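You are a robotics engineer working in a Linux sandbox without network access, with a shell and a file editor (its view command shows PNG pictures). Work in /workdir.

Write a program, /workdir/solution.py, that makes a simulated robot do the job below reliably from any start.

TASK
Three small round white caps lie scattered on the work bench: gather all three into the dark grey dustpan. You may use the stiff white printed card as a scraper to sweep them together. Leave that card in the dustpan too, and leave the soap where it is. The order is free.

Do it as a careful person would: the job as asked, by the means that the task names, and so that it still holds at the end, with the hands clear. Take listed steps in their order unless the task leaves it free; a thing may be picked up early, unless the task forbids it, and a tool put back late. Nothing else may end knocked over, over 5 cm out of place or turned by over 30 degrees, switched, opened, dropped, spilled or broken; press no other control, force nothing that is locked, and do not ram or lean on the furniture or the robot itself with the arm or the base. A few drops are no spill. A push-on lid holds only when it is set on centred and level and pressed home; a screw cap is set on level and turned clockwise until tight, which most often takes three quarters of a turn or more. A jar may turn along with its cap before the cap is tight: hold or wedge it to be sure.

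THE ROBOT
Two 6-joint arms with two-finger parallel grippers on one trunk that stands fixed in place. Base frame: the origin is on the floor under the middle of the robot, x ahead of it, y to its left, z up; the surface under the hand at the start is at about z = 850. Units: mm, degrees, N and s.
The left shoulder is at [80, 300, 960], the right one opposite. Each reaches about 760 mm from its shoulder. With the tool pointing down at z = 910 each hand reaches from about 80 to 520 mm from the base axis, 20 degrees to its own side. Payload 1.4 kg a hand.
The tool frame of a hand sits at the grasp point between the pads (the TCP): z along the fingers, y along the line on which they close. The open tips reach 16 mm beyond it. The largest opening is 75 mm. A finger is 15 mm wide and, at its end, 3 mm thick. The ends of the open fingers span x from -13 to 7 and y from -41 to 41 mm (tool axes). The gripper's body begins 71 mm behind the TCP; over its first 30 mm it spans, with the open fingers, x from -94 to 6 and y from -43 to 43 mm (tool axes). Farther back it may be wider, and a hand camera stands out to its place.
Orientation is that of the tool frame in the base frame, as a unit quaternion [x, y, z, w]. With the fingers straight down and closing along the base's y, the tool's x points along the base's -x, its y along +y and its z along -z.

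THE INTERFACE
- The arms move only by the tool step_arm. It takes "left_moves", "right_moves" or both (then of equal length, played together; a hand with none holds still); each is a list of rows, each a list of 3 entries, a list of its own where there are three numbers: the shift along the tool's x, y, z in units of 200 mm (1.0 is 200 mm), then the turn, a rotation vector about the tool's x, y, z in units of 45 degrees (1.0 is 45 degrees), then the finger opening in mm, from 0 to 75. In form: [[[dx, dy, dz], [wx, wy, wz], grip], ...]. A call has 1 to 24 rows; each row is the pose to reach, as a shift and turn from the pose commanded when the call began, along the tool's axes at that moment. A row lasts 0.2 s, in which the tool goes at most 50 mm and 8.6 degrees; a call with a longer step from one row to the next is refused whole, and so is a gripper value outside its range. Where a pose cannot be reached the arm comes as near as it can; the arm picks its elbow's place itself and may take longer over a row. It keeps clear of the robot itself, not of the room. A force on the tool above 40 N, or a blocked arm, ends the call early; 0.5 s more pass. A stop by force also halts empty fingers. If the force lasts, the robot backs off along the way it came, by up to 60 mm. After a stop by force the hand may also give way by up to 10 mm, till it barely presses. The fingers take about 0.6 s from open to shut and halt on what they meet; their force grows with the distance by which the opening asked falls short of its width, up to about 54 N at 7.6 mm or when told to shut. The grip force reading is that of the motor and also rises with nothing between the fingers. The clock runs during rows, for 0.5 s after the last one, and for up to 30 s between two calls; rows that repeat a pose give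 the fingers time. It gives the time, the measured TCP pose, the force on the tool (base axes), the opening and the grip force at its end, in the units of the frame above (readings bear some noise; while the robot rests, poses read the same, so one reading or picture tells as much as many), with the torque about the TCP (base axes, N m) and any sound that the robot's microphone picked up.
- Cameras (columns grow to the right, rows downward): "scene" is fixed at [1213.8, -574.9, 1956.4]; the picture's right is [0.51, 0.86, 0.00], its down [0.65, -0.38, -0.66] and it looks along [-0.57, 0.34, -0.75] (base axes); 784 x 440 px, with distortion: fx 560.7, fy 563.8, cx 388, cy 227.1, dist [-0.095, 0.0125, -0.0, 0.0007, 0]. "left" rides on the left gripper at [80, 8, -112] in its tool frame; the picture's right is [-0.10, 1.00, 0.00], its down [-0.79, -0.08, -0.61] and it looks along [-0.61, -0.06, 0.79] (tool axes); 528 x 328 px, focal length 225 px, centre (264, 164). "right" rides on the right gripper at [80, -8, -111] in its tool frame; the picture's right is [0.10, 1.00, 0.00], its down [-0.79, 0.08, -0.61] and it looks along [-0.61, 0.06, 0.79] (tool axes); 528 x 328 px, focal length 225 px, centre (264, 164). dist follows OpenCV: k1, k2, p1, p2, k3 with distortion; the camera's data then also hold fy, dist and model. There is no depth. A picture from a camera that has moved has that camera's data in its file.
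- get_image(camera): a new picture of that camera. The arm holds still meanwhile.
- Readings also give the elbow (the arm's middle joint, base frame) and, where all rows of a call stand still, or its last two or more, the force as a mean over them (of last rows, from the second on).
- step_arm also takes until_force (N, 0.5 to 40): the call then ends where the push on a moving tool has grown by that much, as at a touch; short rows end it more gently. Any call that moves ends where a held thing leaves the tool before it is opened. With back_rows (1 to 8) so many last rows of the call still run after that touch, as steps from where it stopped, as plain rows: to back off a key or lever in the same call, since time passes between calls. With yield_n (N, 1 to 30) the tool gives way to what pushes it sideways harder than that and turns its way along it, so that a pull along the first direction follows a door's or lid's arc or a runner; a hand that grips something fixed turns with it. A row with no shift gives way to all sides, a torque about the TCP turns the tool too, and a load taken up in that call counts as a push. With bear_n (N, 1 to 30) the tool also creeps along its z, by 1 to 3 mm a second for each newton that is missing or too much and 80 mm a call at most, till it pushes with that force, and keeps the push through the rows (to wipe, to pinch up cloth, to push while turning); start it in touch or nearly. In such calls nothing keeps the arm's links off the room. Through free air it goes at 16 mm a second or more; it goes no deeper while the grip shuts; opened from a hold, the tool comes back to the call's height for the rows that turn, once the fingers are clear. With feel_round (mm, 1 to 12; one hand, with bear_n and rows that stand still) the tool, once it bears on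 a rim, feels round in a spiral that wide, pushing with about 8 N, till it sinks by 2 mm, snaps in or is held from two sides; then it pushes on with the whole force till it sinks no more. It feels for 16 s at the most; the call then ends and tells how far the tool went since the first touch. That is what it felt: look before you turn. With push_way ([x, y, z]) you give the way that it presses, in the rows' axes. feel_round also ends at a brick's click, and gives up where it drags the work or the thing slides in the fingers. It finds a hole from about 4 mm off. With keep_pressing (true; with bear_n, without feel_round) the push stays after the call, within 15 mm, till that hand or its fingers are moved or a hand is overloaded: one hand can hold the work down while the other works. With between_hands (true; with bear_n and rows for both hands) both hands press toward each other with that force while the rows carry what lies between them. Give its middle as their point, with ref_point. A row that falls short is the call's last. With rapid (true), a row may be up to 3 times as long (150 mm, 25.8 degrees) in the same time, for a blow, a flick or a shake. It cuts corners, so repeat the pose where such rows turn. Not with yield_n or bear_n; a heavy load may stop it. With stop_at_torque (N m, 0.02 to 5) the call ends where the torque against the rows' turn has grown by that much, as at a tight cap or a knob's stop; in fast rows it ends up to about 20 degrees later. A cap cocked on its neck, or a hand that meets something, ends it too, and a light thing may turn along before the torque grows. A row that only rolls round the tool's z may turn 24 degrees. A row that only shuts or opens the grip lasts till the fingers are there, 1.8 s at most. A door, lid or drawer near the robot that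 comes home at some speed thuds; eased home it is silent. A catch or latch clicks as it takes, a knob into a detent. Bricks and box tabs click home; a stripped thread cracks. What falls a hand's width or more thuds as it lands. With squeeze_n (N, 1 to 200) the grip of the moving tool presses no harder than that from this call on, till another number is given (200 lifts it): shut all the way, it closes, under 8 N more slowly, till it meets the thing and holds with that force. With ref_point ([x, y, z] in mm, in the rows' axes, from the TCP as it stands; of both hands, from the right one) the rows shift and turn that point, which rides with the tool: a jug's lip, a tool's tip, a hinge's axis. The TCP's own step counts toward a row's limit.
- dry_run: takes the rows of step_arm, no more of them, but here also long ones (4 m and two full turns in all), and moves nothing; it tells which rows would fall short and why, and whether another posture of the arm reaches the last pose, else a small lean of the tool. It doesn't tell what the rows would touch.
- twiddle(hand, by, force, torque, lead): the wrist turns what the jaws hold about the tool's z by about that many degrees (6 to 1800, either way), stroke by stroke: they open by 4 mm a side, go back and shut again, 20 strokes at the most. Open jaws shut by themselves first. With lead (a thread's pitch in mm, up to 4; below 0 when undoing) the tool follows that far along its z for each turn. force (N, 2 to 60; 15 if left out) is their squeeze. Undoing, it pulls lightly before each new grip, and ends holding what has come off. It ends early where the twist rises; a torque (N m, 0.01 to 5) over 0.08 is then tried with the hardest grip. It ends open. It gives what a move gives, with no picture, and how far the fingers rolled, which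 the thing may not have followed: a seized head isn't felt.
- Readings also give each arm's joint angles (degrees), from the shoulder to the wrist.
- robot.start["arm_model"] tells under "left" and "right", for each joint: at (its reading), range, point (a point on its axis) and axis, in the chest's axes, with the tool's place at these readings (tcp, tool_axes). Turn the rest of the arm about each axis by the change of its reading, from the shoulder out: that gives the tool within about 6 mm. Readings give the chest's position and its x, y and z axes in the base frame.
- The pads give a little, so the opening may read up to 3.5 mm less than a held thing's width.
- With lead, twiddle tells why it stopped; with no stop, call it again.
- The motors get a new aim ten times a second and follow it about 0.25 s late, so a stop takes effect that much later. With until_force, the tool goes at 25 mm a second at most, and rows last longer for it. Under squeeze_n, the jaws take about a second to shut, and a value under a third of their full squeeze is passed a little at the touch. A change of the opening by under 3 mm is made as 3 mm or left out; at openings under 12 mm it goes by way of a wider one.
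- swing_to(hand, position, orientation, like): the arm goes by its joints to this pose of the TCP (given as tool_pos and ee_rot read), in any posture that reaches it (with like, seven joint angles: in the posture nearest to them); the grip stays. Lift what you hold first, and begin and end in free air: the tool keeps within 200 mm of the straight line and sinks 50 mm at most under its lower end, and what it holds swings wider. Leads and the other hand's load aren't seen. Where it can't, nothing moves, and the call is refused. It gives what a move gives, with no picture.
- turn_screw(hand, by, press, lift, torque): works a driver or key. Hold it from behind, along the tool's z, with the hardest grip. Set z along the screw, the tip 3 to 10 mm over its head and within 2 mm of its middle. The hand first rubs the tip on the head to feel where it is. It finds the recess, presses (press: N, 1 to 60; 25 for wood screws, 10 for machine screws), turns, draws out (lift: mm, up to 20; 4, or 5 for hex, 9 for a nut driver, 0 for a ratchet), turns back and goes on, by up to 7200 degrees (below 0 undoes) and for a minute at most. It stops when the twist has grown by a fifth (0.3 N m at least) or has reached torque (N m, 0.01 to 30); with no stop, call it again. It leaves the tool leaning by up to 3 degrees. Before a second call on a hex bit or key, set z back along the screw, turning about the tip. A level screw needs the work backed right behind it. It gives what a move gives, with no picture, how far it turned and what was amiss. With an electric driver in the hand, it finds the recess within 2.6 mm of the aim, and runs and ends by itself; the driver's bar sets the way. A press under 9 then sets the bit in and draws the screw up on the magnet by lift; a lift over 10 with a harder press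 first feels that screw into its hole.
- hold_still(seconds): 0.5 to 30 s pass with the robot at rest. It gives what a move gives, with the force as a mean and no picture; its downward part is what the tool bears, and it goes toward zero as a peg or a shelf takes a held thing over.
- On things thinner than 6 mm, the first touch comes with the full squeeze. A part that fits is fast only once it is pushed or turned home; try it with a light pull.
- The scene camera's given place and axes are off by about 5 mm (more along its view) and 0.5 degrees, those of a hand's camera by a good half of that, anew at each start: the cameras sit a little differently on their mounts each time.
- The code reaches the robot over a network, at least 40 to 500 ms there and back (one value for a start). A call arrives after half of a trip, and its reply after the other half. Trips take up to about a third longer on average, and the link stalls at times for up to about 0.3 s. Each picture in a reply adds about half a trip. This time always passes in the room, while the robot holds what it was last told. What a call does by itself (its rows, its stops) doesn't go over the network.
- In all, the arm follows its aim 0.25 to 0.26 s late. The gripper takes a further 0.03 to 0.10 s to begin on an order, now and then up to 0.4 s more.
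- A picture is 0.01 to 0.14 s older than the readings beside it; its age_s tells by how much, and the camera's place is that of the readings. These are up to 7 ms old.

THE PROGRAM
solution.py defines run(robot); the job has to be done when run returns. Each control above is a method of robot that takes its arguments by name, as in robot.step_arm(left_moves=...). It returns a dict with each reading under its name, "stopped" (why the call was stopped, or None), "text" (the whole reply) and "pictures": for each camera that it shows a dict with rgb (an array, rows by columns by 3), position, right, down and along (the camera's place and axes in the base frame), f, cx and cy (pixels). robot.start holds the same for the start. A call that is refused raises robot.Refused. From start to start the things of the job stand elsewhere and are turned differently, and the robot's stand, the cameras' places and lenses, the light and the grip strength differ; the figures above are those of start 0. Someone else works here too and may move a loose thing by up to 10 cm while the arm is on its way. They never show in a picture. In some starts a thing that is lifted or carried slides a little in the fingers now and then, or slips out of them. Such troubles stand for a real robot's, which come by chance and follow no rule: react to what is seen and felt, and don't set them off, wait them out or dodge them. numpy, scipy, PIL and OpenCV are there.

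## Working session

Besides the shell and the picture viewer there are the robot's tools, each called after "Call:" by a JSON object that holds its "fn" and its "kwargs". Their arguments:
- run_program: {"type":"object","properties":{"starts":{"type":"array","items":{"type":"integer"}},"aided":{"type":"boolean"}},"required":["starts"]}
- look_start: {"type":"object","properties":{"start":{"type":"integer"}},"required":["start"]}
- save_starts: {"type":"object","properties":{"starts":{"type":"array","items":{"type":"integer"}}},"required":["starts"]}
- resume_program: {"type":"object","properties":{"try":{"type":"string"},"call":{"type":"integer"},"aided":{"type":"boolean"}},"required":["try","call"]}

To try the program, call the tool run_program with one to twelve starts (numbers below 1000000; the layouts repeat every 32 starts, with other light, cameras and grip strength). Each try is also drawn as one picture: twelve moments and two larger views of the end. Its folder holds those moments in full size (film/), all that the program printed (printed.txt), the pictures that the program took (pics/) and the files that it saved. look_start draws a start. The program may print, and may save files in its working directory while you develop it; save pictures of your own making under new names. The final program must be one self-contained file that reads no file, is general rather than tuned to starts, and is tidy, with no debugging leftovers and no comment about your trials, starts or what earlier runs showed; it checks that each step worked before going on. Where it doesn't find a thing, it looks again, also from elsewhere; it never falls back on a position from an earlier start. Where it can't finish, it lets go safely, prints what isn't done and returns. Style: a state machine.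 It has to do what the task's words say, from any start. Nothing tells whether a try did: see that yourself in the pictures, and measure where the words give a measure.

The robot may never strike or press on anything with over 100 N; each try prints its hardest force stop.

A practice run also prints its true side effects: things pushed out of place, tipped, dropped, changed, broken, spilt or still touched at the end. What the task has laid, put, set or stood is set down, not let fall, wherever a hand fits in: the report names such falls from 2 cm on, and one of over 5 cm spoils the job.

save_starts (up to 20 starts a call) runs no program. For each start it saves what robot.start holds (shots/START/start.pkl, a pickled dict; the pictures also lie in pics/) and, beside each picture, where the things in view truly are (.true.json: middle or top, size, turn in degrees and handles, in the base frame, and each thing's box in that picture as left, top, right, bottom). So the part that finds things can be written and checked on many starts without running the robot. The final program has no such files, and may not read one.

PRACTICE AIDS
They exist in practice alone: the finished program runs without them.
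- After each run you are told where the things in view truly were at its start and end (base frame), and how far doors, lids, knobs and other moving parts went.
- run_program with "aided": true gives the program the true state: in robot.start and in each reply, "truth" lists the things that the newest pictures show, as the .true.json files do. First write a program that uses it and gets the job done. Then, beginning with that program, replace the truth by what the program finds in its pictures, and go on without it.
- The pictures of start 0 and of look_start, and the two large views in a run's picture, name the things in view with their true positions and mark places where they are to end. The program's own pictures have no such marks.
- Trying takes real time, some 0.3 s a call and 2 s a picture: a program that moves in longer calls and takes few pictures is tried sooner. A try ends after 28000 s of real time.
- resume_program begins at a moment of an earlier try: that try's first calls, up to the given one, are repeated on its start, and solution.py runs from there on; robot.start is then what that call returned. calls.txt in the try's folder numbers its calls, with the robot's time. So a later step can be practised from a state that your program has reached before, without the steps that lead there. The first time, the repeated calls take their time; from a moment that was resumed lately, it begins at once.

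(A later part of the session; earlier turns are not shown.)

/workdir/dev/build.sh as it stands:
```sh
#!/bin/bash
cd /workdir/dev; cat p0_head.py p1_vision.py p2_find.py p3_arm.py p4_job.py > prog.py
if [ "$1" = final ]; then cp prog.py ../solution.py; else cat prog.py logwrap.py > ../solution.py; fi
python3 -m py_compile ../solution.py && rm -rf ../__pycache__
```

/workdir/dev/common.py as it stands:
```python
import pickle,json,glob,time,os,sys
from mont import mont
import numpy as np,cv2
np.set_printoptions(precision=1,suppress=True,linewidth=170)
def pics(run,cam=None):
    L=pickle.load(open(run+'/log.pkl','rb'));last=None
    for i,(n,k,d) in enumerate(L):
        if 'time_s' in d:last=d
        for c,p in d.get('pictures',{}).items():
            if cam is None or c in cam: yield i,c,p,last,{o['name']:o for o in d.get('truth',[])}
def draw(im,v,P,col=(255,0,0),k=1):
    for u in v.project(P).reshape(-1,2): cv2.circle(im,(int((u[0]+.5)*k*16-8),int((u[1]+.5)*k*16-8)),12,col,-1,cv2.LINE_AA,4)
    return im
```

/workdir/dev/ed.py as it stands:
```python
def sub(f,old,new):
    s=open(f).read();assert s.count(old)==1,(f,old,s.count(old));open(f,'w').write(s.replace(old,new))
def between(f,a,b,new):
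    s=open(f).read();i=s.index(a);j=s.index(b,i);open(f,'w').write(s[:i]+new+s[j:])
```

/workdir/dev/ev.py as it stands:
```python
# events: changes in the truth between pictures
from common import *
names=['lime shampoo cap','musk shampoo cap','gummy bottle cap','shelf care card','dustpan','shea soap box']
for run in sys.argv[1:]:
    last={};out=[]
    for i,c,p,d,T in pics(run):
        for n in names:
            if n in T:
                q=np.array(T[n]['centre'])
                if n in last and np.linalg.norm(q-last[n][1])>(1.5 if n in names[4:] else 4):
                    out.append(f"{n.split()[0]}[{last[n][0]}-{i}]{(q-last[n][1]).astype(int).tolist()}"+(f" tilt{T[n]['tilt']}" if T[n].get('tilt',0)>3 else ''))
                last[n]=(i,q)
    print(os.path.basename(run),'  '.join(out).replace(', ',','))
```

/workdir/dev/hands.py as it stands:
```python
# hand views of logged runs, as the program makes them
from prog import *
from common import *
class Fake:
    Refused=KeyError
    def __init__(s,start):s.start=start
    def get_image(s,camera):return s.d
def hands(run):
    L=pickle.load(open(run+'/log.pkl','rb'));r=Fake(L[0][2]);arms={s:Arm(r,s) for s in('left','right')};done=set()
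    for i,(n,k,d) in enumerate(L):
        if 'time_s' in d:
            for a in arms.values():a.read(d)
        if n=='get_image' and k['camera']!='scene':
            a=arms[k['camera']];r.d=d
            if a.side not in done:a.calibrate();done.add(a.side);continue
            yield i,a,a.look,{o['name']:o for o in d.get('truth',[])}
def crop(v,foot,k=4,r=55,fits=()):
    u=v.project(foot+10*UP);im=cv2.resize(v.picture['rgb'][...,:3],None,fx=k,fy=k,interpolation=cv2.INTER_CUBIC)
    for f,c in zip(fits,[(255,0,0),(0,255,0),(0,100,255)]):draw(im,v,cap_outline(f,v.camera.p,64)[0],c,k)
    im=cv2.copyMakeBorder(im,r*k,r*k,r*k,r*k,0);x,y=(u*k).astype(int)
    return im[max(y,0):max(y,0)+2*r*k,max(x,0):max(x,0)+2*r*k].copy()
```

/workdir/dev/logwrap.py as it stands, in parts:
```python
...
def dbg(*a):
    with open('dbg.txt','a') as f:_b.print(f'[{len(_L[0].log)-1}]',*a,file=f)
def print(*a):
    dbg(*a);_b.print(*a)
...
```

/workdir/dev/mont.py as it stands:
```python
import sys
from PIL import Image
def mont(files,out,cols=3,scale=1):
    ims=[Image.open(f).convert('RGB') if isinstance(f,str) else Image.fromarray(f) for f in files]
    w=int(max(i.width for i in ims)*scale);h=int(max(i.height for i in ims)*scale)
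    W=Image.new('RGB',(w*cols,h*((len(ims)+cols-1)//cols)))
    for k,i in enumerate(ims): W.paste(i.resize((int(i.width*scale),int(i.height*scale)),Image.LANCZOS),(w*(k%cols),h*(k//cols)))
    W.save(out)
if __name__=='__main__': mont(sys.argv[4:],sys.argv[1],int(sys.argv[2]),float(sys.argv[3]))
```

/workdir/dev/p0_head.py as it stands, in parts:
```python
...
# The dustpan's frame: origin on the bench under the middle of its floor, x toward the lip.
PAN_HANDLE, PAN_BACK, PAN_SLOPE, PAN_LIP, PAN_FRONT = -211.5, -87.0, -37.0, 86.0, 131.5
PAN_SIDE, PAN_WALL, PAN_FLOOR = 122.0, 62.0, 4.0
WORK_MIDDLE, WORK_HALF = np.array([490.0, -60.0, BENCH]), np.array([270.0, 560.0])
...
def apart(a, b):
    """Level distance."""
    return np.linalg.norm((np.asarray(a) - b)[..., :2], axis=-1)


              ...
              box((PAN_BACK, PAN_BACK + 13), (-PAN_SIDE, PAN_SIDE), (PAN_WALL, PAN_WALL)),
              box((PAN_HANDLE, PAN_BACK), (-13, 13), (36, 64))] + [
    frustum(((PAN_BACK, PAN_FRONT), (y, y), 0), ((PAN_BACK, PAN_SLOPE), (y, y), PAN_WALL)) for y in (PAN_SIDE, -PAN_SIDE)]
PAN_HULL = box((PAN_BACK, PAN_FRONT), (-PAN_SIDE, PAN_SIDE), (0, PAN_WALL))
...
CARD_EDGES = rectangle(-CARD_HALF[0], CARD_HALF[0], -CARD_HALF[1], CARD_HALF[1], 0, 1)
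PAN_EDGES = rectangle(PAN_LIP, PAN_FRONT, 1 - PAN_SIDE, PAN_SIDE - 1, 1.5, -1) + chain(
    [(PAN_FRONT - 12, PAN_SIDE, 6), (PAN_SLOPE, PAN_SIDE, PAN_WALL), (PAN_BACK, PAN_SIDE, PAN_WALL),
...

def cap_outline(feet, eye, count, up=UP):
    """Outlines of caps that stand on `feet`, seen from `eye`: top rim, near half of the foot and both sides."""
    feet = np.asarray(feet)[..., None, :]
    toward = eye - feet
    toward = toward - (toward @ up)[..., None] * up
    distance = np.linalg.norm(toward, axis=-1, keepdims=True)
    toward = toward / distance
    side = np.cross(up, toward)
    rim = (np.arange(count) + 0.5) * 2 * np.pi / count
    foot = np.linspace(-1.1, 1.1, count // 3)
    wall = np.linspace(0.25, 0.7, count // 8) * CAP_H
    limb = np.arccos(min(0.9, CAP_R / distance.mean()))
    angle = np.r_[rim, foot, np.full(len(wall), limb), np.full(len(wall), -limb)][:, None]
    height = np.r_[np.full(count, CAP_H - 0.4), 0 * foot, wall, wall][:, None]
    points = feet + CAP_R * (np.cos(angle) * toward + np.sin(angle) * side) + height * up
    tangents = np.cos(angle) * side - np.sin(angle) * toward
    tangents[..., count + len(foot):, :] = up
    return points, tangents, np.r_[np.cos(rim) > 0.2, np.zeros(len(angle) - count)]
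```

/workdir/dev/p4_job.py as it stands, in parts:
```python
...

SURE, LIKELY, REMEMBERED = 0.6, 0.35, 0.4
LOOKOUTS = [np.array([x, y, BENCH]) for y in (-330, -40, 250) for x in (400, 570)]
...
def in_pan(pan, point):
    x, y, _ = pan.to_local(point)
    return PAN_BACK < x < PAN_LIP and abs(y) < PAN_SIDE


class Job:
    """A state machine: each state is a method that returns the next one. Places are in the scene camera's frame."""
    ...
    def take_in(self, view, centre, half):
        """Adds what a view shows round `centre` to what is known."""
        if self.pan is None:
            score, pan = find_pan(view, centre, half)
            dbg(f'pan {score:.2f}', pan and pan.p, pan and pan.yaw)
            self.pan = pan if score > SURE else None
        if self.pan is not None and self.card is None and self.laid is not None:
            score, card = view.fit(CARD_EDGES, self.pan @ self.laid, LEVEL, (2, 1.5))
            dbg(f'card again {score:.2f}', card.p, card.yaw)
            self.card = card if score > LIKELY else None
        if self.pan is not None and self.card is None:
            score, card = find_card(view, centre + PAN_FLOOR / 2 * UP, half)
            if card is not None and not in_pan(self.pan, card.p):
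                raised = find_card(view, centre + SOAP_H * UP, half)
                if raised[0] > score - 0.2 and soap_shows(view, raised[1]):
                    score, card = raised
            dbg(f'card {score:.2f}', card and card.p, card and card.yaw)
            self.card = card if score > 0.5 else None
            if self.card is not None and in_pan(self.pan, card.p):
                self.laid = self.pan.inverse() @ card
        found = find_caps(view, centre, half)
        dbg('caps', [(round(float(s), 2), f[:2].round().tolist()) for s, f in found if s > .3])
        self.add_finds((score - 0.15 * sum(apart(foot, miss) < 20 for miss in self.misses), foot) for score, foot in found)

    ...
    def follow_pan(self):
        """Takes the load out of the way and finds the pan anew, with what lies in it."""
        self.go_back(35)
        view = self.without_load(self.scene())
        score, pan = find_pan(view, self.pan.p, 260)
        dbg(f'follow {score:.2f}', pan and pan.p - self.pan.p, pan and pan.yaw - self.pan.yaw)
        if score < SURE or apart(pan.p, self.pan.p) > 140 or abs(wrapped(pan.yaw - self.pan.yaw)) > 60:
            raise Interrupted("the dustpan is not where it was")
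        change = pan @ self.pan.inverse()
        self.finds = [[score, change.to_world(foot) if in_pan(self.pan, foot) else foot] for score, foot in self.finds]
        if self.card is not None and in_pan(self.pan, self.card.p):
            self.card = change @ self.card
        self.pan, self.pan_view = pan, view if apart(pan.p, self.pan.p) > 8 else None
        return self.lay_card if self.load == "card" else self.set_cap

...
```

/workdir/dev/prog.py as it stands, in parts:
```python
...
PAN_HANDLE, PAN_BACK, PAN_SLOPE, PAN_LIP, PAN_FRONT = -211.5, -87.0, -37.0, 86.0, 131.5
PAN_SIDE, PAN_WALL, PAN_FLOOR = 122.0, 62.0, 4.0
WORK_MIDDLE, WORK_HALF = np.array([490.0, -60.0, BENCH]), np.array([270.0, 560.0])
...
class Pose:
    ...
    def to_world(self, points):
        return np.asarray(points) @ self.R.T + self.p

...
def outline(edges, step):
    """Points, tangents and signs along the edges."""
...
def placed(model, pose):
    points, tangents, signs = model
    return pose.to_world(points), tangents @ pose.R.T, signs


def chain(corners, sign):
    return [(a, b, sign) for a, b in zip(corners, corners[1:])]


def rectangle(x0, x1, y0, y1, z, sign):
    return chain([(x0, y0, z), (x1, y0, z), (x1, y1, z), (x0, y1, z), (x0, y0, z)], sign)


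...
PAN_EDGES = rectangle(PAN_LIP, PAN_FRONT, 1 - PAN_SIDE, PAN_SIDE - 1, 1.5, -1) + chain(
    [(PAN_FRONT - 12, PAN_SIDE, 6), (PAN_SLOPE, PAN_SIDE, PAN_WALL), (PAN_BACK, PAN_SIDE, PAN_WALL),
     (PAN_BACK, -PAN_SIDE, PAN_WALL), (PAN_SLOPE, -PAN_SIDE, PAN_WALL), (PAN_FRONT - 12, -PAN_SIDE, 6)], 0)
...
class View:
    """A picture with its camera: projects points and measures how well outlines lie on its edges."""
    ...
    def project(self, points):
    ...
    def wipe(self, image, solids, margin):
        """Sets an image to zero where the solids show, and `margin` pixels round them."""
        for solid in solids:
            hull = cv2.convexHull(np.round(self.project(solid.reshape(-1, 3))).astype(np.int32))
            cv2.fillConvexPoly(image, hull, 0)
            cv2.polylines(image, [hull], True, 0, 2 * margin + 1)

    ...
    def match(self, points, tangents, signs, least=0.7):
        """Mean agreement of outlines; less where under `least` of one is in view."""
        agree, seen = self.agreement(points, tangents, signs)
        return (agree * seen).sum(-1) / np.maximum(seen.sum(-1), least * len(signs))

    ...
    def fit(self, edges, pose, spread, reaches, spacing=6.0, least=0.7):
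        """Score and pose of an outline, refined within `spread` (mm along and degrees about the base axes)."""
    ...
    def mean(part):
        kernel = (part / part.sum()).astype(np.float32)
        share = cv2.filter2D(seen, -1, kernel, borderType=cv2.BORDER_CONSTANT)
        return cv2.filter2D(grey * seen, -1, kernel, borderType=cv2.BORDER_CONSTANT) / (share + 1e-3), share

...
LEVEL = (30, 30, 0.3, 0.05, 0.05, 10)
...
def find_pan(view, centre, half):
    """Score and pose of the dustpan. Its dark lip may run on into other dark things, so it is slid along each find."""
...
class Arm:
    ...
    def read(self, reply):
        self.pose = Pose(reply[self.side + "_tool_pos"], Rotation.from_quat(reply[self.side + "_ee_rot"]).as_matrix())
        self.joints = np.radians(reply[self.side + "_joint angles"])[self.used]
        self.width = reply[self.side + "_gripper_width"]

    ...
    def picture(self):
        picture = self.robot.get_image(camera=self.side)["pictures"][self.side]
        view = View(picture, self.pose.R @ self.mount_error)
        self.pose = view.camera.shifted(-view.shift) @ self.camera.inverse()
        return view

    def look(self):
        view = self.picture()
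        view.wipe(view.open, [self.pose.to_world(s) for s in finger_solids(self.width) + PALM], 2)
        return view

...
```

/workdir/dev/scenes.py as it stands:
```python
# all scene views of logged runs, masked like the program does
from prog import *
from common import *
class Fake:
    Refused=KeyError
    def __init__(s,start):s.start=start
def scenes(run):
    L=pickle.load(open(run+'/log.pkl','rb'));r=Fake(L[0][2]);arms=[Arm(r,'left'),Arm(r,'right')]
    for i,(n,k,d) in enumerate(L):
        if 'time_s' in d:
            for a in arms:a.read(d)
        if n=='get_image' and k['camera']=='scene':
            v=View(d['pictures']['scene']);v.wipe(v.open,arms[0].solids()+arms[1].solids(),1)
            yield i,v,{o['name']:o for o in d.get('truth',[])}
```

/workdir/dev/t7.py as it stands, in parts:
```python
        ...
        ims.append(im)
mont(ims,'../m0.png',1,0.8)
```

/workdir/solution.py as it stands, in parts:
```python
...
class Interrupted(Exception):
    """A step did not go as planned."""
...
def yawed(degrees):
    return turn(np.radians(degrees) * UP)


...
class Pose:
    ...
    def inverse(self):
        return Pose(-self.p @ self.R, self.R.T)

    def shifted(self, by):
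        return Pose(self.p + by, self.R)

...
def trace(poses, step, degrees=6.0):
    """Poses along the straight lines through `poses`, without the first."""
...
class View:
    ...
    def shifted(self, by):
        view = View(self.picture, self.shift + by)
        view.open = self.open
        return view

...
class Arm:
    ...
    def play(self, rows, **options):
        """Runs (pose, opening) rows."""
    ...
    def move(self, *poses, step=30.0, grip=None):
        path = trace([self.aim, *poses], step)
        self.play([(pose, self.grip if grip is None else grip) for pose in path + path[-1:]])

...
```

```bash
cd /workdir/dev; cat > st.py <<'E'
import sys,re,numpy as np,os
np.set_printoptions(precision=1,suppress=True,linewidth=200)
for run in sys.argv[1:]:
    t=open(run+'/dbg.txt').read()
    V=lambda pat:np.array([m.split() for m in re.findall(pat,t)],float)
    down=V(r'down \[(.*?)\]');sets=V(r'set [-\d.]+ \[(.*?)\]')
    F=lambda pat:[float(x) for x in re.findall(pat,t)]
    print(os.path.basename(run),'pan%.2f'%min(F(r'\] pan ([\d.]+)')),'sight%.2f'%min(F(r'sight ([\d.]+)')),'n',len(F(r'sight ([\d.]+)')),'kept',F(r'behind ([\d.]+)'),'held',F(r'held ([\d.]+)'),'set%.2f'%min(F(r'set ([-\d.]+)')),'w',min(F(r'\] width ([\d.]+)')),
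      'down xy%.0f z'%np.abs(down[:,:2]).max(),down[:,2].round().astype(int),'setxy%.0f'%np.linalg.norm(sets[:,:2],axis=1).max(),'srch',t.count('STATE search'),'rec',t.count('STATE recover'),'fol',t.count('STATE follow'))
E
python3 st.py ../runs/01[34]*; python3 ev.py ../runs/014* | grep -o "^[^ ]*\|dustpan[^ ]*\|shea[^ ]*" | tr '\n' ' '
```

```text
013_start100000 pan1.02 sight0.61 n 19 kept [0.37] held [0.95] set0.53 w 0.0 down xy3 z [ 1 -2 -4  0 -3] setxy10 srch 0 rec 0 fol 0
013_start100001 pan0.73 sight0.55 n 26 kept [0.46] held [0.97] set0.63 w 0.0 down xy1 z [-2 -3  0 -2  4 -3] setxy5 srch 0 rec 1 fol 0
013_start100002 pan0.66 sight0.63 n 18 kept [0.35] held [0.97] set0.62 w 0.0 down xy2 z [-1  2 -1  2  0 -2] setxy10 srch 0 rec 0 fol 0
013_start100003 pan0.66 sight0.58 n 19 kept [0.39] held [0.96] set0.48 w 0.0 down xy4 z [ 1  3  4  4  0 -1] setxy4 srch 0 rec 0 fol 0
013_start100004 pan0.73 sight0.56 n 15 kept [0.41] held [0.99] set0.58 w 0.0 down xy2 z [-2  0 -4  0 -2] setxy6 srch 16 rec 0 fol 0
013_start100005 pan0.51 sight0.62 n 15 kept [0.27] held [0.94] set0.69 w 0.0 down xy1 z [-1 -3 -2  3 -1] setxy4 srch 4 rec 0 fol 0
013_start100006 pan0.83 sight0.60 n 19 kept [0.47] held [0.97] set0.55 w 0.0 down xy3 z [ 2  2  2 -3  2 -1] setxy7 srch 12 rec 0 fol 0
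013_start100007 pan0.71 sight0.63 n 20 kept [0.35] held [0.97] set0.65 w 0.0 down xy2 z [ 0  2  1 -4  0 -2] setxy10 srch 1 rec 0 fol 0
013_start100008 pan0.80 sight0.66 n 19 kept [0.71] held [] set0.72 w 31.6 down xy2 z [ 0  0  5  0 -2] setxy5 srch 3 rec 1 fol 0
013_start100009 pan0.79 sight0.64 n 16 kept [0.43] held [0.96] set0.68 w 0.0 down xy1 z [-2 -2 -3 -3 -3] setxy9 srch 0 rec 0 fol 0
013_start21 pan0.97 sight0.54 n 22 kept [0.43] held [0.93] set0.70 w 0.0 down xy5 z [ 4  0  0 -4  2 -4] setxy7 srch 1 rec 0 fol 0
013_start29 pan0.84 sight0.68 n 20 kept [0.34] held [0.91] set0.67 w 0.0 down xy2 z [ 1  5  0 -3 -1 -3] setxy6 srch 1 rec 0 fol 0
014_start100008 pan0.80 sight0.70 n 19 kept [0.35] held [0.98] set0.66 w 0.0 down xy1 z [-3  2  1 -3  2 -2] setxy10 srch 2 rec 0 fol 0
014_start100010 pan1.02 sight0.59 n 15 kept [0.34] held [0.96] set0.58 w 0.0 down xy2 z [ 1 -3 -3 -1 -3] setxy8 srch 0 rec 0 fol 0
014_start100011 pan0.89 sight0.58 n 19 kept [0.07] held [0.95] set0.72 w 0.0 down xy2 z [-1 -2 -2  1  0] setxy6 srch 1 rec 0 fol 0
014_start100012 pan0.72 sight0.57 n 21 kept [0.25] held [0.94] set0.70 w 0.0 down xy1 z [ 1 -1 -1 -1 -1 -2] setxy6 srch 0 rec 0 fol 0
014_start100013 pan0.75 sight0.60 n 19 kept [0.08] held [0.28] set0.65 w 0.0 down xy2 z [ 0 -2  0 -2 -2 -2] setxy6 srch 1 rec 0 fol 0
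014_start100014 pan0.78 sight0.63 n 19 kept [0.21] held [0.93] set0.69 w 0.0 down xy4 z [ 3  1 -3 -1  3  1] setxy9 srch 1 rec 0 fol 0
014_start100015 pan0.77 sight0.67 n 19 kept [0.42] held [0.93] set0.62 w 0.0 down xy2 z [ 0 -2  2 -1  4  1] setxy6 srch 0 rec 0 fol 0
014_start100016 pan0.69 sight0.69 n 19 kept [0.2] held [0.97] set0.68 w 0.0 down xy2 z [ 1  2 -1 -3 -1 -4] setxy9 srch 2 rec 0 fol 0
014_start100017 pan0.83 sight0.59 n 20 kept [0.2] held [0.91] set0.74 w 0.0 down xy2 z [ 0 -3 -1  1  0 -2] setxy11 srch 2 rec 0 fol 0
014_start100018 pan0.67 sight0.55 n 19 kept [0.13] held [0.97] set0.61 w 0.0 down xy2 z [-1  3  1  0  2  2] setxy7 srch 1 rec 0 fol 0
014_start100020 pan0.81 sight0.64 n 18 kept [0.14] held [0.96] set0.65 w 0.0 down xy2 z [ 0  1 -2 -2  2 -4] setxy7 srch 1 rec 0 fol 0
014_start100022 pan0.89 sight0.64 n 19 kept [0.21] held [0.96] set0.78 w 0.0 down xy3 z [ 3 -2  0  0  0 -3] setxy7 srch 1 rec 0 fol 0
014_start100008 dustpan[81-86][-3,0,0] 014_start100010 014_start100011 dustpan[110-115][-2,-1,0] 014_start100012 014_start100013 014_start100014 dustpan[122-127][-2,1,0] 014_start100015 014_start100016 014_start100017 014_start100018 014_start100020 014_start100022 dustpan[41-46][0,3,0] 
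```

```bash
cd /workdir/dev; grep -h "\] pan " ../runs/013_start100005/dbg.txt | cut -c1-80; python3 - <<'E'
from scenes import *
ims=[]
for run,idx in (('013_start100005',(7,)),('013_start100002',(7,)),('013_start100003',(7,)),('014_start100013',(23,22,21))):
    for i,v,T in scenes('../runs/'+run):
        if i in idx:
            s,p=find_pan(v,WORK_MIDDLE,WORK_HALF)
            im=np.ascontiguousarray((v.picture['rgb'][...,:3]*(0.7+0.3*v.open[...,None])).astype(np.uint8))
            draw(im,v,p.to_world(outline(PAN_EDGES,20)[0]),(255,0,0),1);cv2.putText(im,f'{run[-6:]} {i} {s:.2f}',(5,22),0,.7,(255,255,0),2)
            ims.append(im)
mont(ims[:4],'../m0.png',2,1)
E
grep -A3 "rest" ../runs/014_start100013/dbg.txt
```

```text
[7] pan 0.70 [ 452.6 -276.   850. ] -89.11186487375502
[29] pan 0.73 [ 452.7 -276.   850. ] -88.989624775933
[49] pan 0.73 [ 452.2 -276.2  850. ] -88.7515232021488
[69] pan 0.52 [ 463.8 -495.2  850. ] 92.93565780318984
[72] pan 0.70 [ 442.6 -275.6  849.9] -89.06458256591499
[91] pan 0.55 [ 459.5 -277.6  849.9] -91.53379881966879
[94] pan 0.71 [ 443.  -276.2  849.9] -88.89901542353383
[114] pan 0.51 [ 463.9 -495.1  850. ] 92.95046677162661
[117] pan 0.61 [ 421.9 -278.5  849.9] -88.37326292922893
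[25] rest [11.4 34.5 65.3] [ 0.6  0.  -0.8] held [-6.4  0.  42. ]
[28] held 0.28 [5.  0.2 0. ] [ 0.2 -0.8 -2.1]
[31] down [ 1.5  0.3 -0.3] width 0.0
[33] STATE look_round
```

View /workdir/m0.png

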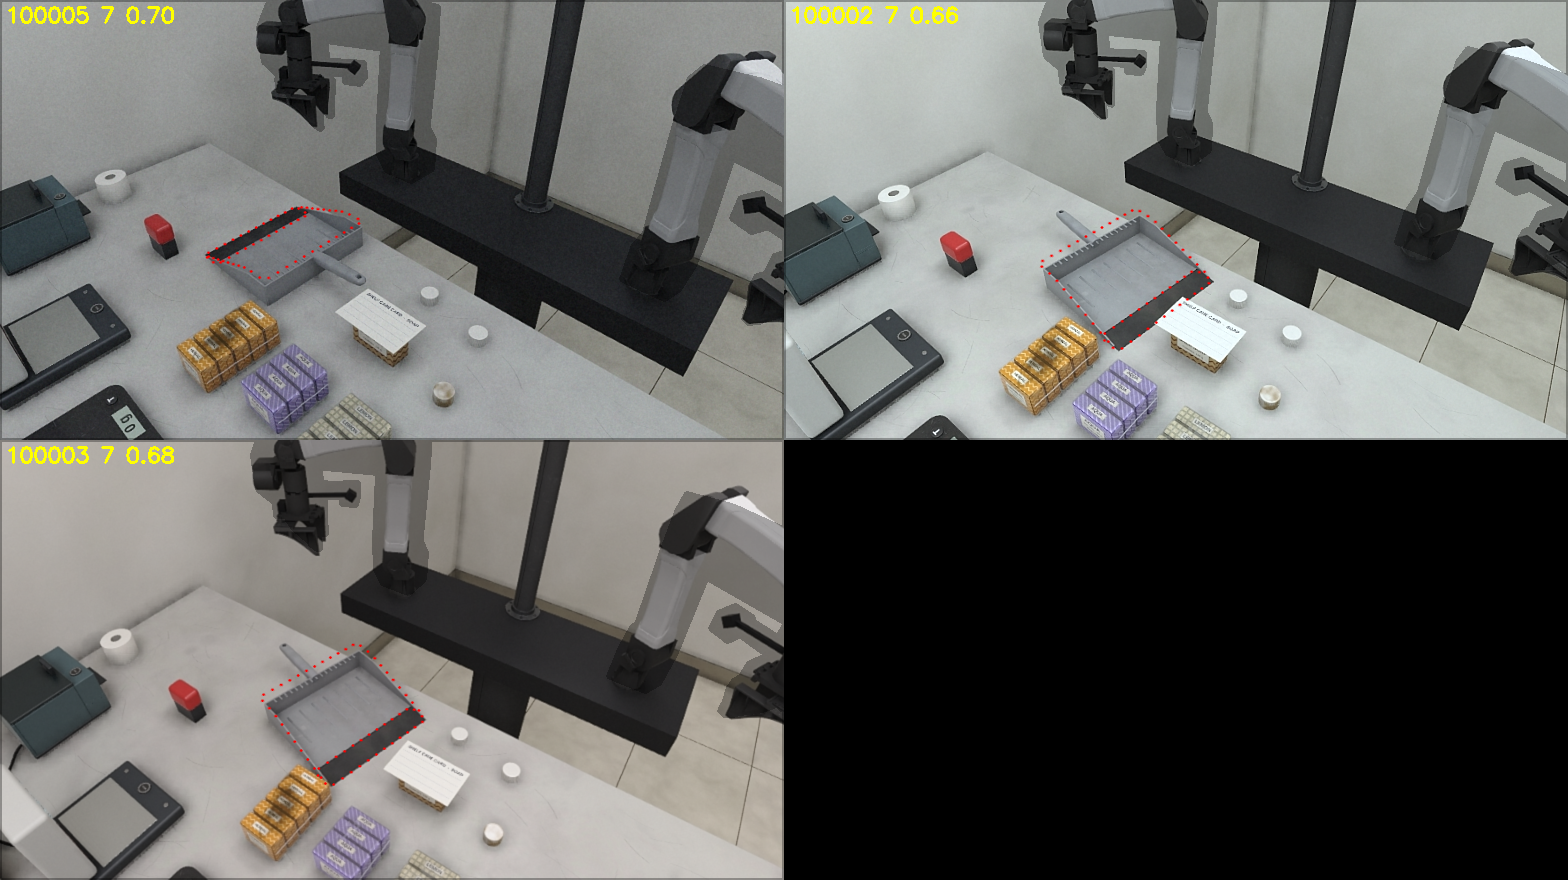

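```bash
cd /workdir/dev; cat > t12.py <<'E'
from scenes import *
import prog
data=[]
for run in sorted(glob.glob('../runs/01[234]*')):
    i,v,T=next(scenes(run))
    s,p=find_pan(v,WORK_MIDDLE,WORK_HALF);data.append((v.picture,v.open>0,p,run[8:],T.get('dustpan')))
pickle.dump(data,open('pandata.pkl','wb'))
print(data[0][4])
E
python3 t12.py
cat > t13.py <<'E'
from prog import *
from common import *
data=pickle.load(open('pandata.pkl','rb'));V=[]
for pic,op,p,n,T in data:
    v=View(pic);v.open=op.astype(np.float32);V.append([v,p,n,T])
def edges(back,wall,slope,side,fz,lip=PAN_LIP,front=PAN_FRONT,fx=12):
    return rectangle(lip,front,1-PAN_SIDE,PAN_SIDE-1,1.5,-1)+chain([(front-fx,side,fz),(slope,side,wall),(back,side,wall),(back,-side,wall),(slope,-side,wall),(front-fx,-side,fz)],0)
lipE=rectangle(PAN_LIP,PAN_FRONT,1-PAN_SIDE,PAN_SIDE-1,1.5,-1)
for d in V:d[1]=d[0].fit(lipE,d[1],LEVEL,(3,2,1.5),6)[1]
# back edge only
print('     ',np.arange(38,68,3))
for back in np.arange(-96,-60,3):
    print(back,np.array([np.mean([v.match(*placed(outline([((back,110,w),(back,-110,w),0)],10),p)) for v,p,_,_ in V]) for w in np.arange(38,68,3)])*100)
E
python3 t13.py
```

```text
{'name': 'dustpan', 'centre': [550.0, -308.0, 882.0], 'size': [343.0, 245.0, 64.0], 'yaw': 90.0, 'tilt': 0, 'foot_top_z': [850.0, 914.0], 'handles': [[550.0, -427.0, 899.0]]}
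      [38 41 44 47 50 53 56 59 62 65]
-96 [27.4 19.5 14.4 10.1 10.4 10.5  9.1  7.9  6.1 10.1]
-93 [35.5 25.9 16.  11.4 10.6 12.8 12.9 12.8 16.6 18.6]
-90 [33.9 31.7 27.  22.6 21.  23.3 24.1 23.6 18.5 14.8]
-87 [37.2 45.8 48.9 45.7 39.1 30.2 23.4 17.8 13.   5.6]
-84 [46.4 62.8 71.1 66.5 51.1 38.  26.6 12.7  0.8 -2.4]
-81 [40.1 47.  53.2 51.2 45.3 30.6 18.9 10.7  7.7  6.1]
-78 [ 7.1  4.6  7.3 13.2 19.6 24.8 20.1 14.9  9.   4.7]
-75 [ -2.4 -16.1 -20.9 -13.2   0.1  10.5  10.7   8.9   3.5  -0.5]
-72 [-4.1 -5.6 -6.7 -9.  -0.4  8.  10.2  7.1  1.1 -4.5]
-69 [ 8.   9.6 10.   1.4 -4.5 -1.5  7.1 13.7 10.2  4.8]
-66 [10.6  9.5  8.3  4.6 -1.6 -7.  -2.   8.5 13.6 10.8]
-63 [ 6.9  4.1  3.6  3.8  1.2 -3.  -5.5 -2.7  5.2 10.4]
```

```bash
cd /workdir/dev; cat >> t13.py <<'E'
def S(E):return np.mean([v.match(*placed(outline(E,8),p)) for v,p,_,_ in V])*100
P=dict(back=-84,wall=44,slope=-37,side=122,fz=6,fx=12)
for it in range(3):
    for k,st in (('wall',1),('back',1),('slope',6),('side',1),('fz',1.5),('fx',8)):
        c=[P[k]+st*j for j in range(-5,6)];sc=[S(edges(**{**P,k:x})) for x in c];P[k]=c[int(np.argmax(sc))]
        if it==2:print(k,P[k],np.array(sc))
    for d in V:d[1]=d[0].fit(edges(**P),d[1],LEVEL,(2,1.5),6)[1]
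print(P,S(edges(**P)))
print(np.sort([v.match(*placed(outline(edges(**P),10),p)) for v,p,_,_ in V])*100)
ims=[]
for v,p,n,T in V[::6]:
    im=cv2.resize(v.picture['rgb'][...,:3],None,fx=3,fy=3,interpolation=cv2.INTER_CUBIC)
    draw(im,v,p.to_world(outline(edges(**P),12)[0]),(255,0,0),3)
    draw(im,v,p.to_world(outline([((PAN_HANDLE,0,64),(-84,0,44),0)],12)[0]),(0,255,0),3)
    u=(v.project(p.to_world([-30,0,20]))*3).astype(int);im=cv2.copyMakeBorder(im,300,300,300,300,0)
    ims.append(im[u[1]+300-220:u[1]+300+220,u[0]:u[0]+600].copy())
mont(ims[:6],'../m0.png',3,.85)
E
python3 t13.py | tail -12
```

```text
-69 [ 8.   9.6 10.   1.4 -4.5 -1.5  7.1 13.7 10.2  4.8]
-66 [10.6  9.5  8.3  4.6 -1.6 -7.  -2.   8.5 13.6 10.8]
-63 [ 6.9  4.1  3.6  3.8  1.2 -3.  -5.5 -2.7  5.2 10.4]
wall 44 [81.9 84.1 85.8 87.  87.4 87.7 87.6 87.  86.2 84.8 83. ]
back -84 [78.2 80.5 83.3 85.4 86.9 87.7 87.5 86.1 84.1 81.5 76.8]
slope -43 [85.  86.2 86.8 87.2 87.5 87.7 87.5 87.4 86.8 85.8 84.4]
side 121 [77.8 80.8 82.9 85.5 87.1 87.7 87.3 85.9 83.1 80.5 76.9]
fz 0.0 [86.8 87.4 87.5 87.5 87.8 87.7 87.4 87.2 86.5 85.6 84.4]
fx 4 [80.  82.  83.7 85.2 86.6 87.8 87.4 87.3 86.4 84.9 83.8]
{'back': -84, 'wall': 44, 'slope': -43, 'side': 121, 'fz': 0.0, 'fx': 4} 87.8474139237817
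[81.9 82.2 82.9 82.9 83.  83.6 84.5 85.5 86.3 86.3 87.1 87.1 87.5 87.6 88.  88.1 88.5 88.6 88.7 89.1 89.5 89.5 89.5 90.2 90.2 90.6 91.8 91.8 92.3 92.6 93.1 93.7 94.2
 94.4 94.7]
```

View /workdir/m0.png

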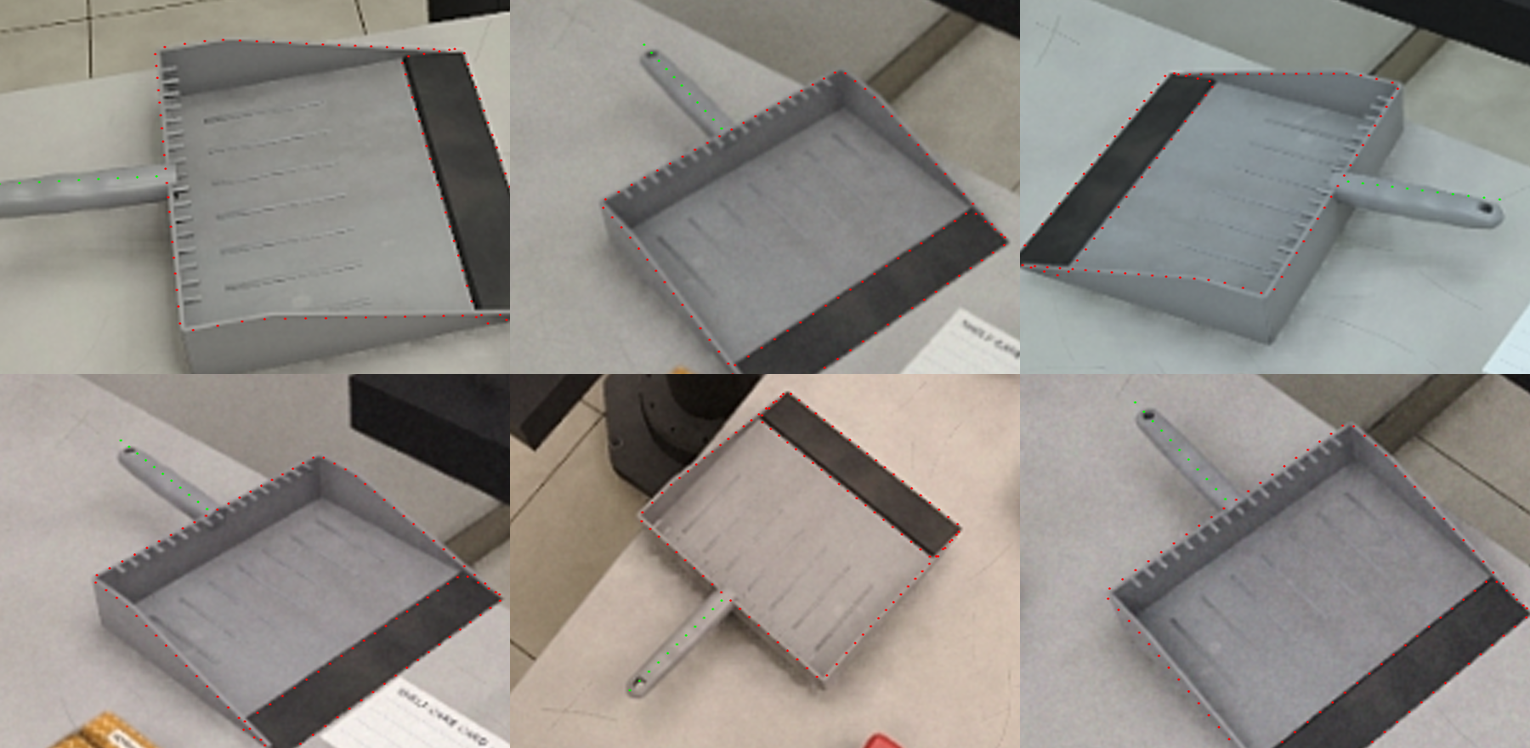

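```bash
cd /workdir/dev; python3 - <<'E'
from ed import *
sub('p0_head.py','-211.5, -87.0, -37.0, 86.0, 131.5','-211.5, -84.0, -43.0, 86.0, 131.5')
sub('p0_head.py','122.0, 62.0, 4.0','121.0, 44.0, 4.0')
sub('p0_head.py','(-13, 13), (36, 64))','(-13, 13), (24, 64))')
between('p0_head.py','PAN_EDGES = ','def cap_outline','''PAN_EDGES = rectangle(PAN_LIP, PAN_FRONT, -PAN_SIDE, PAN_SIDE, 1.5, -1) + chain(
    [(PAN_FRONT, PAN_SIDE, 0), (PAN_SLOPE, PAN_SIDE, PAN_WALL), (PAN_BACK, PAN_SIDE, PAN_WALL),
     (PAN_BACK, -PAN_SIDE, PAN_WALL), (PAN_SLOPE, -PAN_SIDE, PAN_WALL), (PAN_FRONT, -PAN_SIDE, 0)], 0)


''')
E
./build.sh
cat > t14.py <<'E'
from scenes import *
import hands,re
for run in sorted(glob.glob('../runs/013*')+glob.glob('../runs/014*'))[::2]:
    txt=open(run+'/dbg.txt').read()
    looks=[int(m) for m in re.findall(r'\[(\d+)\] pan [\d.]+ ',txt)];out=[];first=None
    for i,v,T in scenes(run):
        if i in (looks[0],looks[len(looks)//2],looks[-1]):
            s,p=find_pan(v,WORK_MIDDLE,WORK_HALF);first=first or p
            v.wipe(v.open,[p.to_world(PAN_HULL)],8)
            s2,p2=find_pan(v,WORK_MIDDLE,WORK_HALF)
            out.append(f'{s:.2f} e{apart(p.p,first.p):.0f} (false {s2:.2f})')
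    print(run[8:],' '.join(out))
for run in ('../runs/013_start100004','../runs/013_start100005'):
    txt=open(run+'/dbg.txt').read();S=[int(m) for m in re.findall(r'STATE search\n\[(\d+)\]',txt)]
    print([ (i,'%.2f'%r[0],r[1] and r[1].p[:2].round().tolist()) for i,a,look,T in hands.hands(run) if i in S[:8] for r in [find_pan(look(),WORK_MIDDLE,WORK_HALF)]])
E
time python3 t14.py
```

```text
013_start100000 1.05 e0 (false 0.36) 1.05 e2 (false 0.22) 1.05 e2 (false 0.22)
013_start100002 0.98 e0 (false 0.39) 1.05 e1 (false 0.17) 1.05 e1 (false 0.17)
013_start100004 0.97 e0 (false 0.28) 0.96 e1 (false 0.28) 0.97 e3 (false 0.31)
013_start100006 1.04 e0 (false 0.11) 1.02 e0 (false 0.14) 1.02 e0 (false 0.13)
013_start100008 1.05 e0 (false 0.16) 1.00 e3 (false 0.18) 1.00 e4 (false 0.31)
013_start21 1.03 e0 (false 0.43) 1.03 e0 (false 0.48) 1.02 e1 (false 0.52)
014_start100008 1.05 e0 (false 0.17) 1.05 e0 (false 0.16) 1.05 e3 (false 0.19)
014_start100011 1.05 e0 (false 0.38) 1.03 e0 (false 0.38) 1.02 e2 (false 0.39)
014_start100013 1.01 e0 (false 0.32) 1.02 e0 (false 0.31) 1.02 e0 (false 0.31)
014_start100015 1.10 e0 (false 0.58) 1.10 e0 (false 0.60) 1.10 e0 (false 0.58)
014_start100017 1.03 e0 (false 0.43) 1.03 e0 (false 0.24) 1.01 e0 (false 0.24)
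014_start100020 1.04 e0 (false 0.09) 1.04 e0 (false 0.13) 1.04 e0 (false 0.13)
[(73, '0.87', [446.0, -248.0]), (114, '0.91', [430.0, -239.0]), (117, '0.53', [471.0, -37.0]), (120, '0.94', [441.0, -239.0]), (123, '0.32', [683.0, -286.0]), (127, '0.88', [444.0, -246.0]), (130, '0.45', [723.0, 591.0])]
[(72, '1.06', [449.0, -269.0]), (94, '1.04', [450.0, -270.0]), (117, '0.91', [447.0, -268.0]), (120, '0.56', [674.0, -296.0])]
real	1m45.617s
user	1m43.447s
sys	0m0.710s
```

```bash
cd /workdir/dev; python3 - <<'E'
from ed import *
sub('p4_job.py','self.pan = pan if score > SURE else None','self.pan = pan if score > PAN_SURE else None')
sub('p4_job.py','if score < SURE or apart(pan.p','if score < PAN_SURE or apart(pan.p')
sub('p4_job.py','SURE, LIKELY, REMEMBERED = 0.6, 0.35, 0.4','PAN_SURE, SURE, LIKELY, REMEMBERED = 0.72, 0.6, 0.35, 0.4')
E
cat > faults.py <<'E'

# ---- dev only: emulated troubles
import random as _rnd
FAULTS=__FAULTS__
_carry=Job.carry;_n={'cap':0,'card':0}
def carry(self,route):
    _n[self.load]+=1
    f=FAULTS.get((self.load,_n[self.load]))
    if f is None:return _carry(self,route)
    if f=='pan':
        _carry(self,route)
        true=self.pan;self.pan=true@Pose([-30,55,0],yawed(8));ch=self.pan@true.inverse()
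        self.finds=[[s,ch.to_world(p) if in_pan(true,p) else p] for s,p in self.finds]
        if self.card is not None and in_pan(true,self.card.p):self.card=ch@self.card
        def once(view):
            del self.pan_has_moved;return True
        self.pan_has_moved=once;dbg('FAULT pan');return
    arm=self.arm;route=[p.shifted(arm.offset) for p in route]
    self.way+=trace([arm.aim]+route,25)
    arm.move(route[0],step=12)
    path=trace([arm.aim]+route[1:],25);k=max(1,int(f*len(path)))
    arm.play([(p,0) for p in path[:k-1]]+[(path[k-1],46)]*3+[(path[k-1],0)]*4)
    dbg('FAULT slip',self.load,arm.pose.p)
    raise Interrupted('emulated slip')
Job.carry=carry
E
cat > fb.sh <<'E'
#!/bin/bash
cd /workdir/dev; ./build.sh; sed "s/__FAULTS__/$1/" faults.py >> ../solution.py
E
chmod +x fb.sh; ./fb.sh "{('card',1):'pan',('cap',1):0.3,('cap',3):0.6,('cap',4):'pan',('cap',6):0.8}"
```

```text
(no output)
```

Call:
{"fn": "run_program", "kwargs": {"starts": [100023,100024,100025,100026], "aided": true}}

```text
start 100023: the program ran to its end; ended at 293 s after 195 calls; force stops 0; side effects: none; picture: runs/015_start100023/film.png
truly, at the start (base frame, mm): lime shampoo cap middle [410.0, 70.0, 860.0], turned 90.0 degrees; dustpan middle [502.0, -263.0, 882.0], turned 86.0 degrees; gummy bottle cap middle [560.0, 220.0, 860.0], turned 90.0 degrees; musk shampoo cap middle [430.0, 190.0, 860.0], turned 90.0 degrees; shelf care card middle [550.0, 80.0, 914.0], turned 90.0 degrees; shea soap box middle [550.0, 80.0, 882.0], turned 90.0 degrees; self-inking stamp middle [670.0, -420.0, 894.0], turned -90.0 degrees; stamp's sprung foot middle [670.0, -420.0, 869.0], slid to -0.0 (shut 0.0, open 12.0); dusty rose soap pack middle [730.0, 295.0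, 879.0], turned 90.0 degrees; dusty lemon soap pack middle [740.0, 180.0, 878.0], turned 90.0 degrees; sticky herbal soap pack middle [730.0, -80.0, 878.0], turned 90.0 degrees; dusty aqua soap pack middle [720.0, 50.0, 878.0], turned 90.0 degrees
truly, at the end (base frame, mm): lime shampoo cap middle [471.0, -211.0, 864.0], turned 46.0 degrees; dustpan middle [502.0, -265.0, 882.0], turned 86.0 degrees; gummy bottle cap middle [437.0, -266.0, 863.0], turned 52.0 degrees; musk shampoo cap middle [422.0, -188.0, 864.0], turned -3.0 degrees; shelf care card middle [556.0, -210.0, 854.0], turned 85.0 degrees
truly, parts that move: stamp's sprung foot slides from 0 (shut) to 12 (open) mm: -0 at the start, -0 to -0 on the way, -0 at the end; scan key slides from 0 (shut) to 2 (open) mm: -0 at the start, -0 to -0 on the way, -0 at the end; kitchen scale tare button slides from 0 (shut) to 2 (open) mm: -0 at the start, -0 to -0 on the way, -0 at the end
set_cap: emulated slip
set_cap: emulated slip
set_cap: emulated slip
Done: the three caps and the card lie in the dustpan.

start 100024: the program ran to its end; ended at 253 s after 161 calls; force stops 0; side effects: none; picture: runs/015_start100024/film.png
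truly, at the start (base frame, mm): lime shampoo cap middle [360.0, 70.0, 860.0], turned 90.0 degrees; dustpan middle [422.0, -235.0, 882.0], turned -75.0 degrees; gummy bottle cap middle [510.0, 220.0, 860.0], turned 90.0 degrees; musk shampoo cap middle [380.0, 190.0, 860.0], turned 90.0 degrees; shelf care card middle [500.0, 80.0, 914.0], turned 90.0 degrees; shea soap box middle [500.0, 80.0, 882.0], turned 90.0 degrees; self-inking stamp middle [620.0, -420.0, 894.0], turned -90.0 degrees; stamp's sprung foot middle [620.0, -420.0, 869.0], slid to -0.0 (shut 0.0, open 12.0); dusty rose soap pack middle [680.0, 295.0, 879.0], turned 90.0 degrees; dusty lemon soap pack middle [690.0, 180.0, 878.0], turned 90.0 degrees; sticky herbal soap pack middle [680.0, -80.0, 878.0], turned 90.0 degrees; dusty aqua soap pack middle [670.0, 50.0, 878.0], turned 90.0 degrees
truly, at the end (base frame, mm): lime shampoo cap middle [364.0, -283.0, 864.0], turned 16.0 degrees; dustpan middle [425.0, -230.0, 882.0], turned -76.0 degrees; gummy bottle cap middle [414.0, -248.0, 864.0], turned 121.0 degrees; musk shampoo cap middle [420.0, -312.0, 864.0], turned 21.0 degrees; shelf care card middle [487.0, -276.0, 854.0], turned 104.0 degrees
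truly, parts that move: stamp's sprung foot slides from 0 (shut) to 12 (open) mm: -0 at the start, -0 to -0 on the way, -0 at the end; print key slides from 0 (shut) to 2 (open) mm: -0 at the start, -0 to -0 on the way, -0 at the end; label printer lid turns from 0 (shut) to 105 (open) degrees: -0 at the start, -0 to -0 on the way, -0 at the end; scan key slides from 0 (shut) to 2 (open) mm: -0 at the start, -0 to -0 on the way, -0 at the end
set_cap: emulated slip
set_cap: emulated slip
set_cap: emulated slip
Done: the three caps and the card lie in the dustpan.

start 100025: the program ran to its end; ended at 278 s after 180 calls; force stops 0; side effects: none; picture: runs/015_start100025/film.png
truly, at the start (base frame, mm): lime shampoo cap middle [460.0, 20.0, 860.0], turned 90.0 degrees; dustpan middle [550.0, -308.0, 882.0], turned 90.0 degrees; gummy bottle cap middle [610.0, 170.0, 860.0], turned 90.0 degrees; musk shampoo cap middle [480.0, 140.0, 860.0], turned 90.0 degrees; shelf care card middle [600.0, 30.0, 914.0], turned 90.0 degrees; shea soap box middle [600.0, 30.0, 882.0], turned 90.0 degrees; dusty rose soap pack middle [780.0, 245.0, 879.0], turned 90.0 degrees; dusty lemon soap pack middle [790.0, 130.0, 878.0], turned 90.0 degrees; self-inking stamp middle [720.0, -470.0, 894.0], turned -90.0 degrees; stamp's sprung foot middle [720.0, -470.0, 869.0], slid to -0.0 (shut 0.0, open 12.0)
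truly, at the end (base frame, mm): lime shampoo cap middle [505.0, -276.0, 864.0], turned 40.0 degrees; dustpan middle [546.0, -306.0, 882.0], turned 90.0 degrees; gummy bottle cap middle [525.0, -228.0, 864.0], turned 134.0 degrees; musk shampoo cap middle [451.0, -233.0, 864.0], turned -5.0 degrees; shelf care card middle [598.0, -251.0, 854.0], turned 91.0 degrees
truly, parts that move: stamp's sprung foot slides from 0 (shut) to 12 (open) mm: -0 at the start, -0 to -0 on the way, -0 at the end
set_cap: emulated slip
set_cap: emulated slip
set_cap: emulated slip
Done: the three caps and the card lie in the dustpan.

start 100026: the program ran to its end; ended at 270 s after 156 calls; force stops 0; side effects: none; picture: runs/015_start100026/film.png
truly, at the start (base frame, mm): lime shampoo cap middle [410.0, 70.0, 860.0], turned 90.0 degrees; dustpan middle [500.0, -258.0, 882.0], turned 90.0 degrees; gummy bottle cap middle [560.0, 220.0, 860.0], turned 90.0 degrees; musk shampoo cap middle [430.0, 190.0, 860.0], turned 90.0 degrees; shelf care card middle [550.0, 80.0, 914.0], turned 90.0 degrees; shea soap box middle [550.0, 80.0, 882.0], turned 90.0 degrees; self-inking stamp middle [670.0, -420.0, 894.0], turned -90.0 degrees; stamp's sprung foot middle [670.0, -420.0, 869.0], slid to -0.0 (shut 0.0, open 12.0); dusty rose soap pack middle [730.0, 295.0, 879.0], turned 90.0 degrees; dusty lemon soap pack middle [740.0, 180.0, 878.0], turned 90.0 degrees; sticky herbal soap pack middle [730.0, -80.0, 878.0], turned 90.0 degrees; dusty aqua soap pack middle [720.0, 50.0, 878.0], turned 90.0 degrees
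truly, at the end (base frame, mm): lime shampoo cap middle [464.0, -221.0, 864.0], turned 34.0 degrees; dustpan middle [500.0, -257.0, 882.0], turned 90.0 degrees; gummy bottle cap middle [485.0, -185.0, 864.0], turned 85.0 degrees; musk shampoo cap middle [407.0, -188.0, 864.0], turned 20.0 degrees; shelf care card middle [547.0, -200.0, 854.0], turned 91.0 degrees
truly, parts that move: stamp's sprung foot slides from 0 (shut) to 12 (open) mm: -0 at the start, -0 to -0 on the way, -0 at the end
set_cap: emulated slip
set_cap: emulated slip
set_cap: emulated slip
Done: the three caps and the card lie in the dustpan.
```

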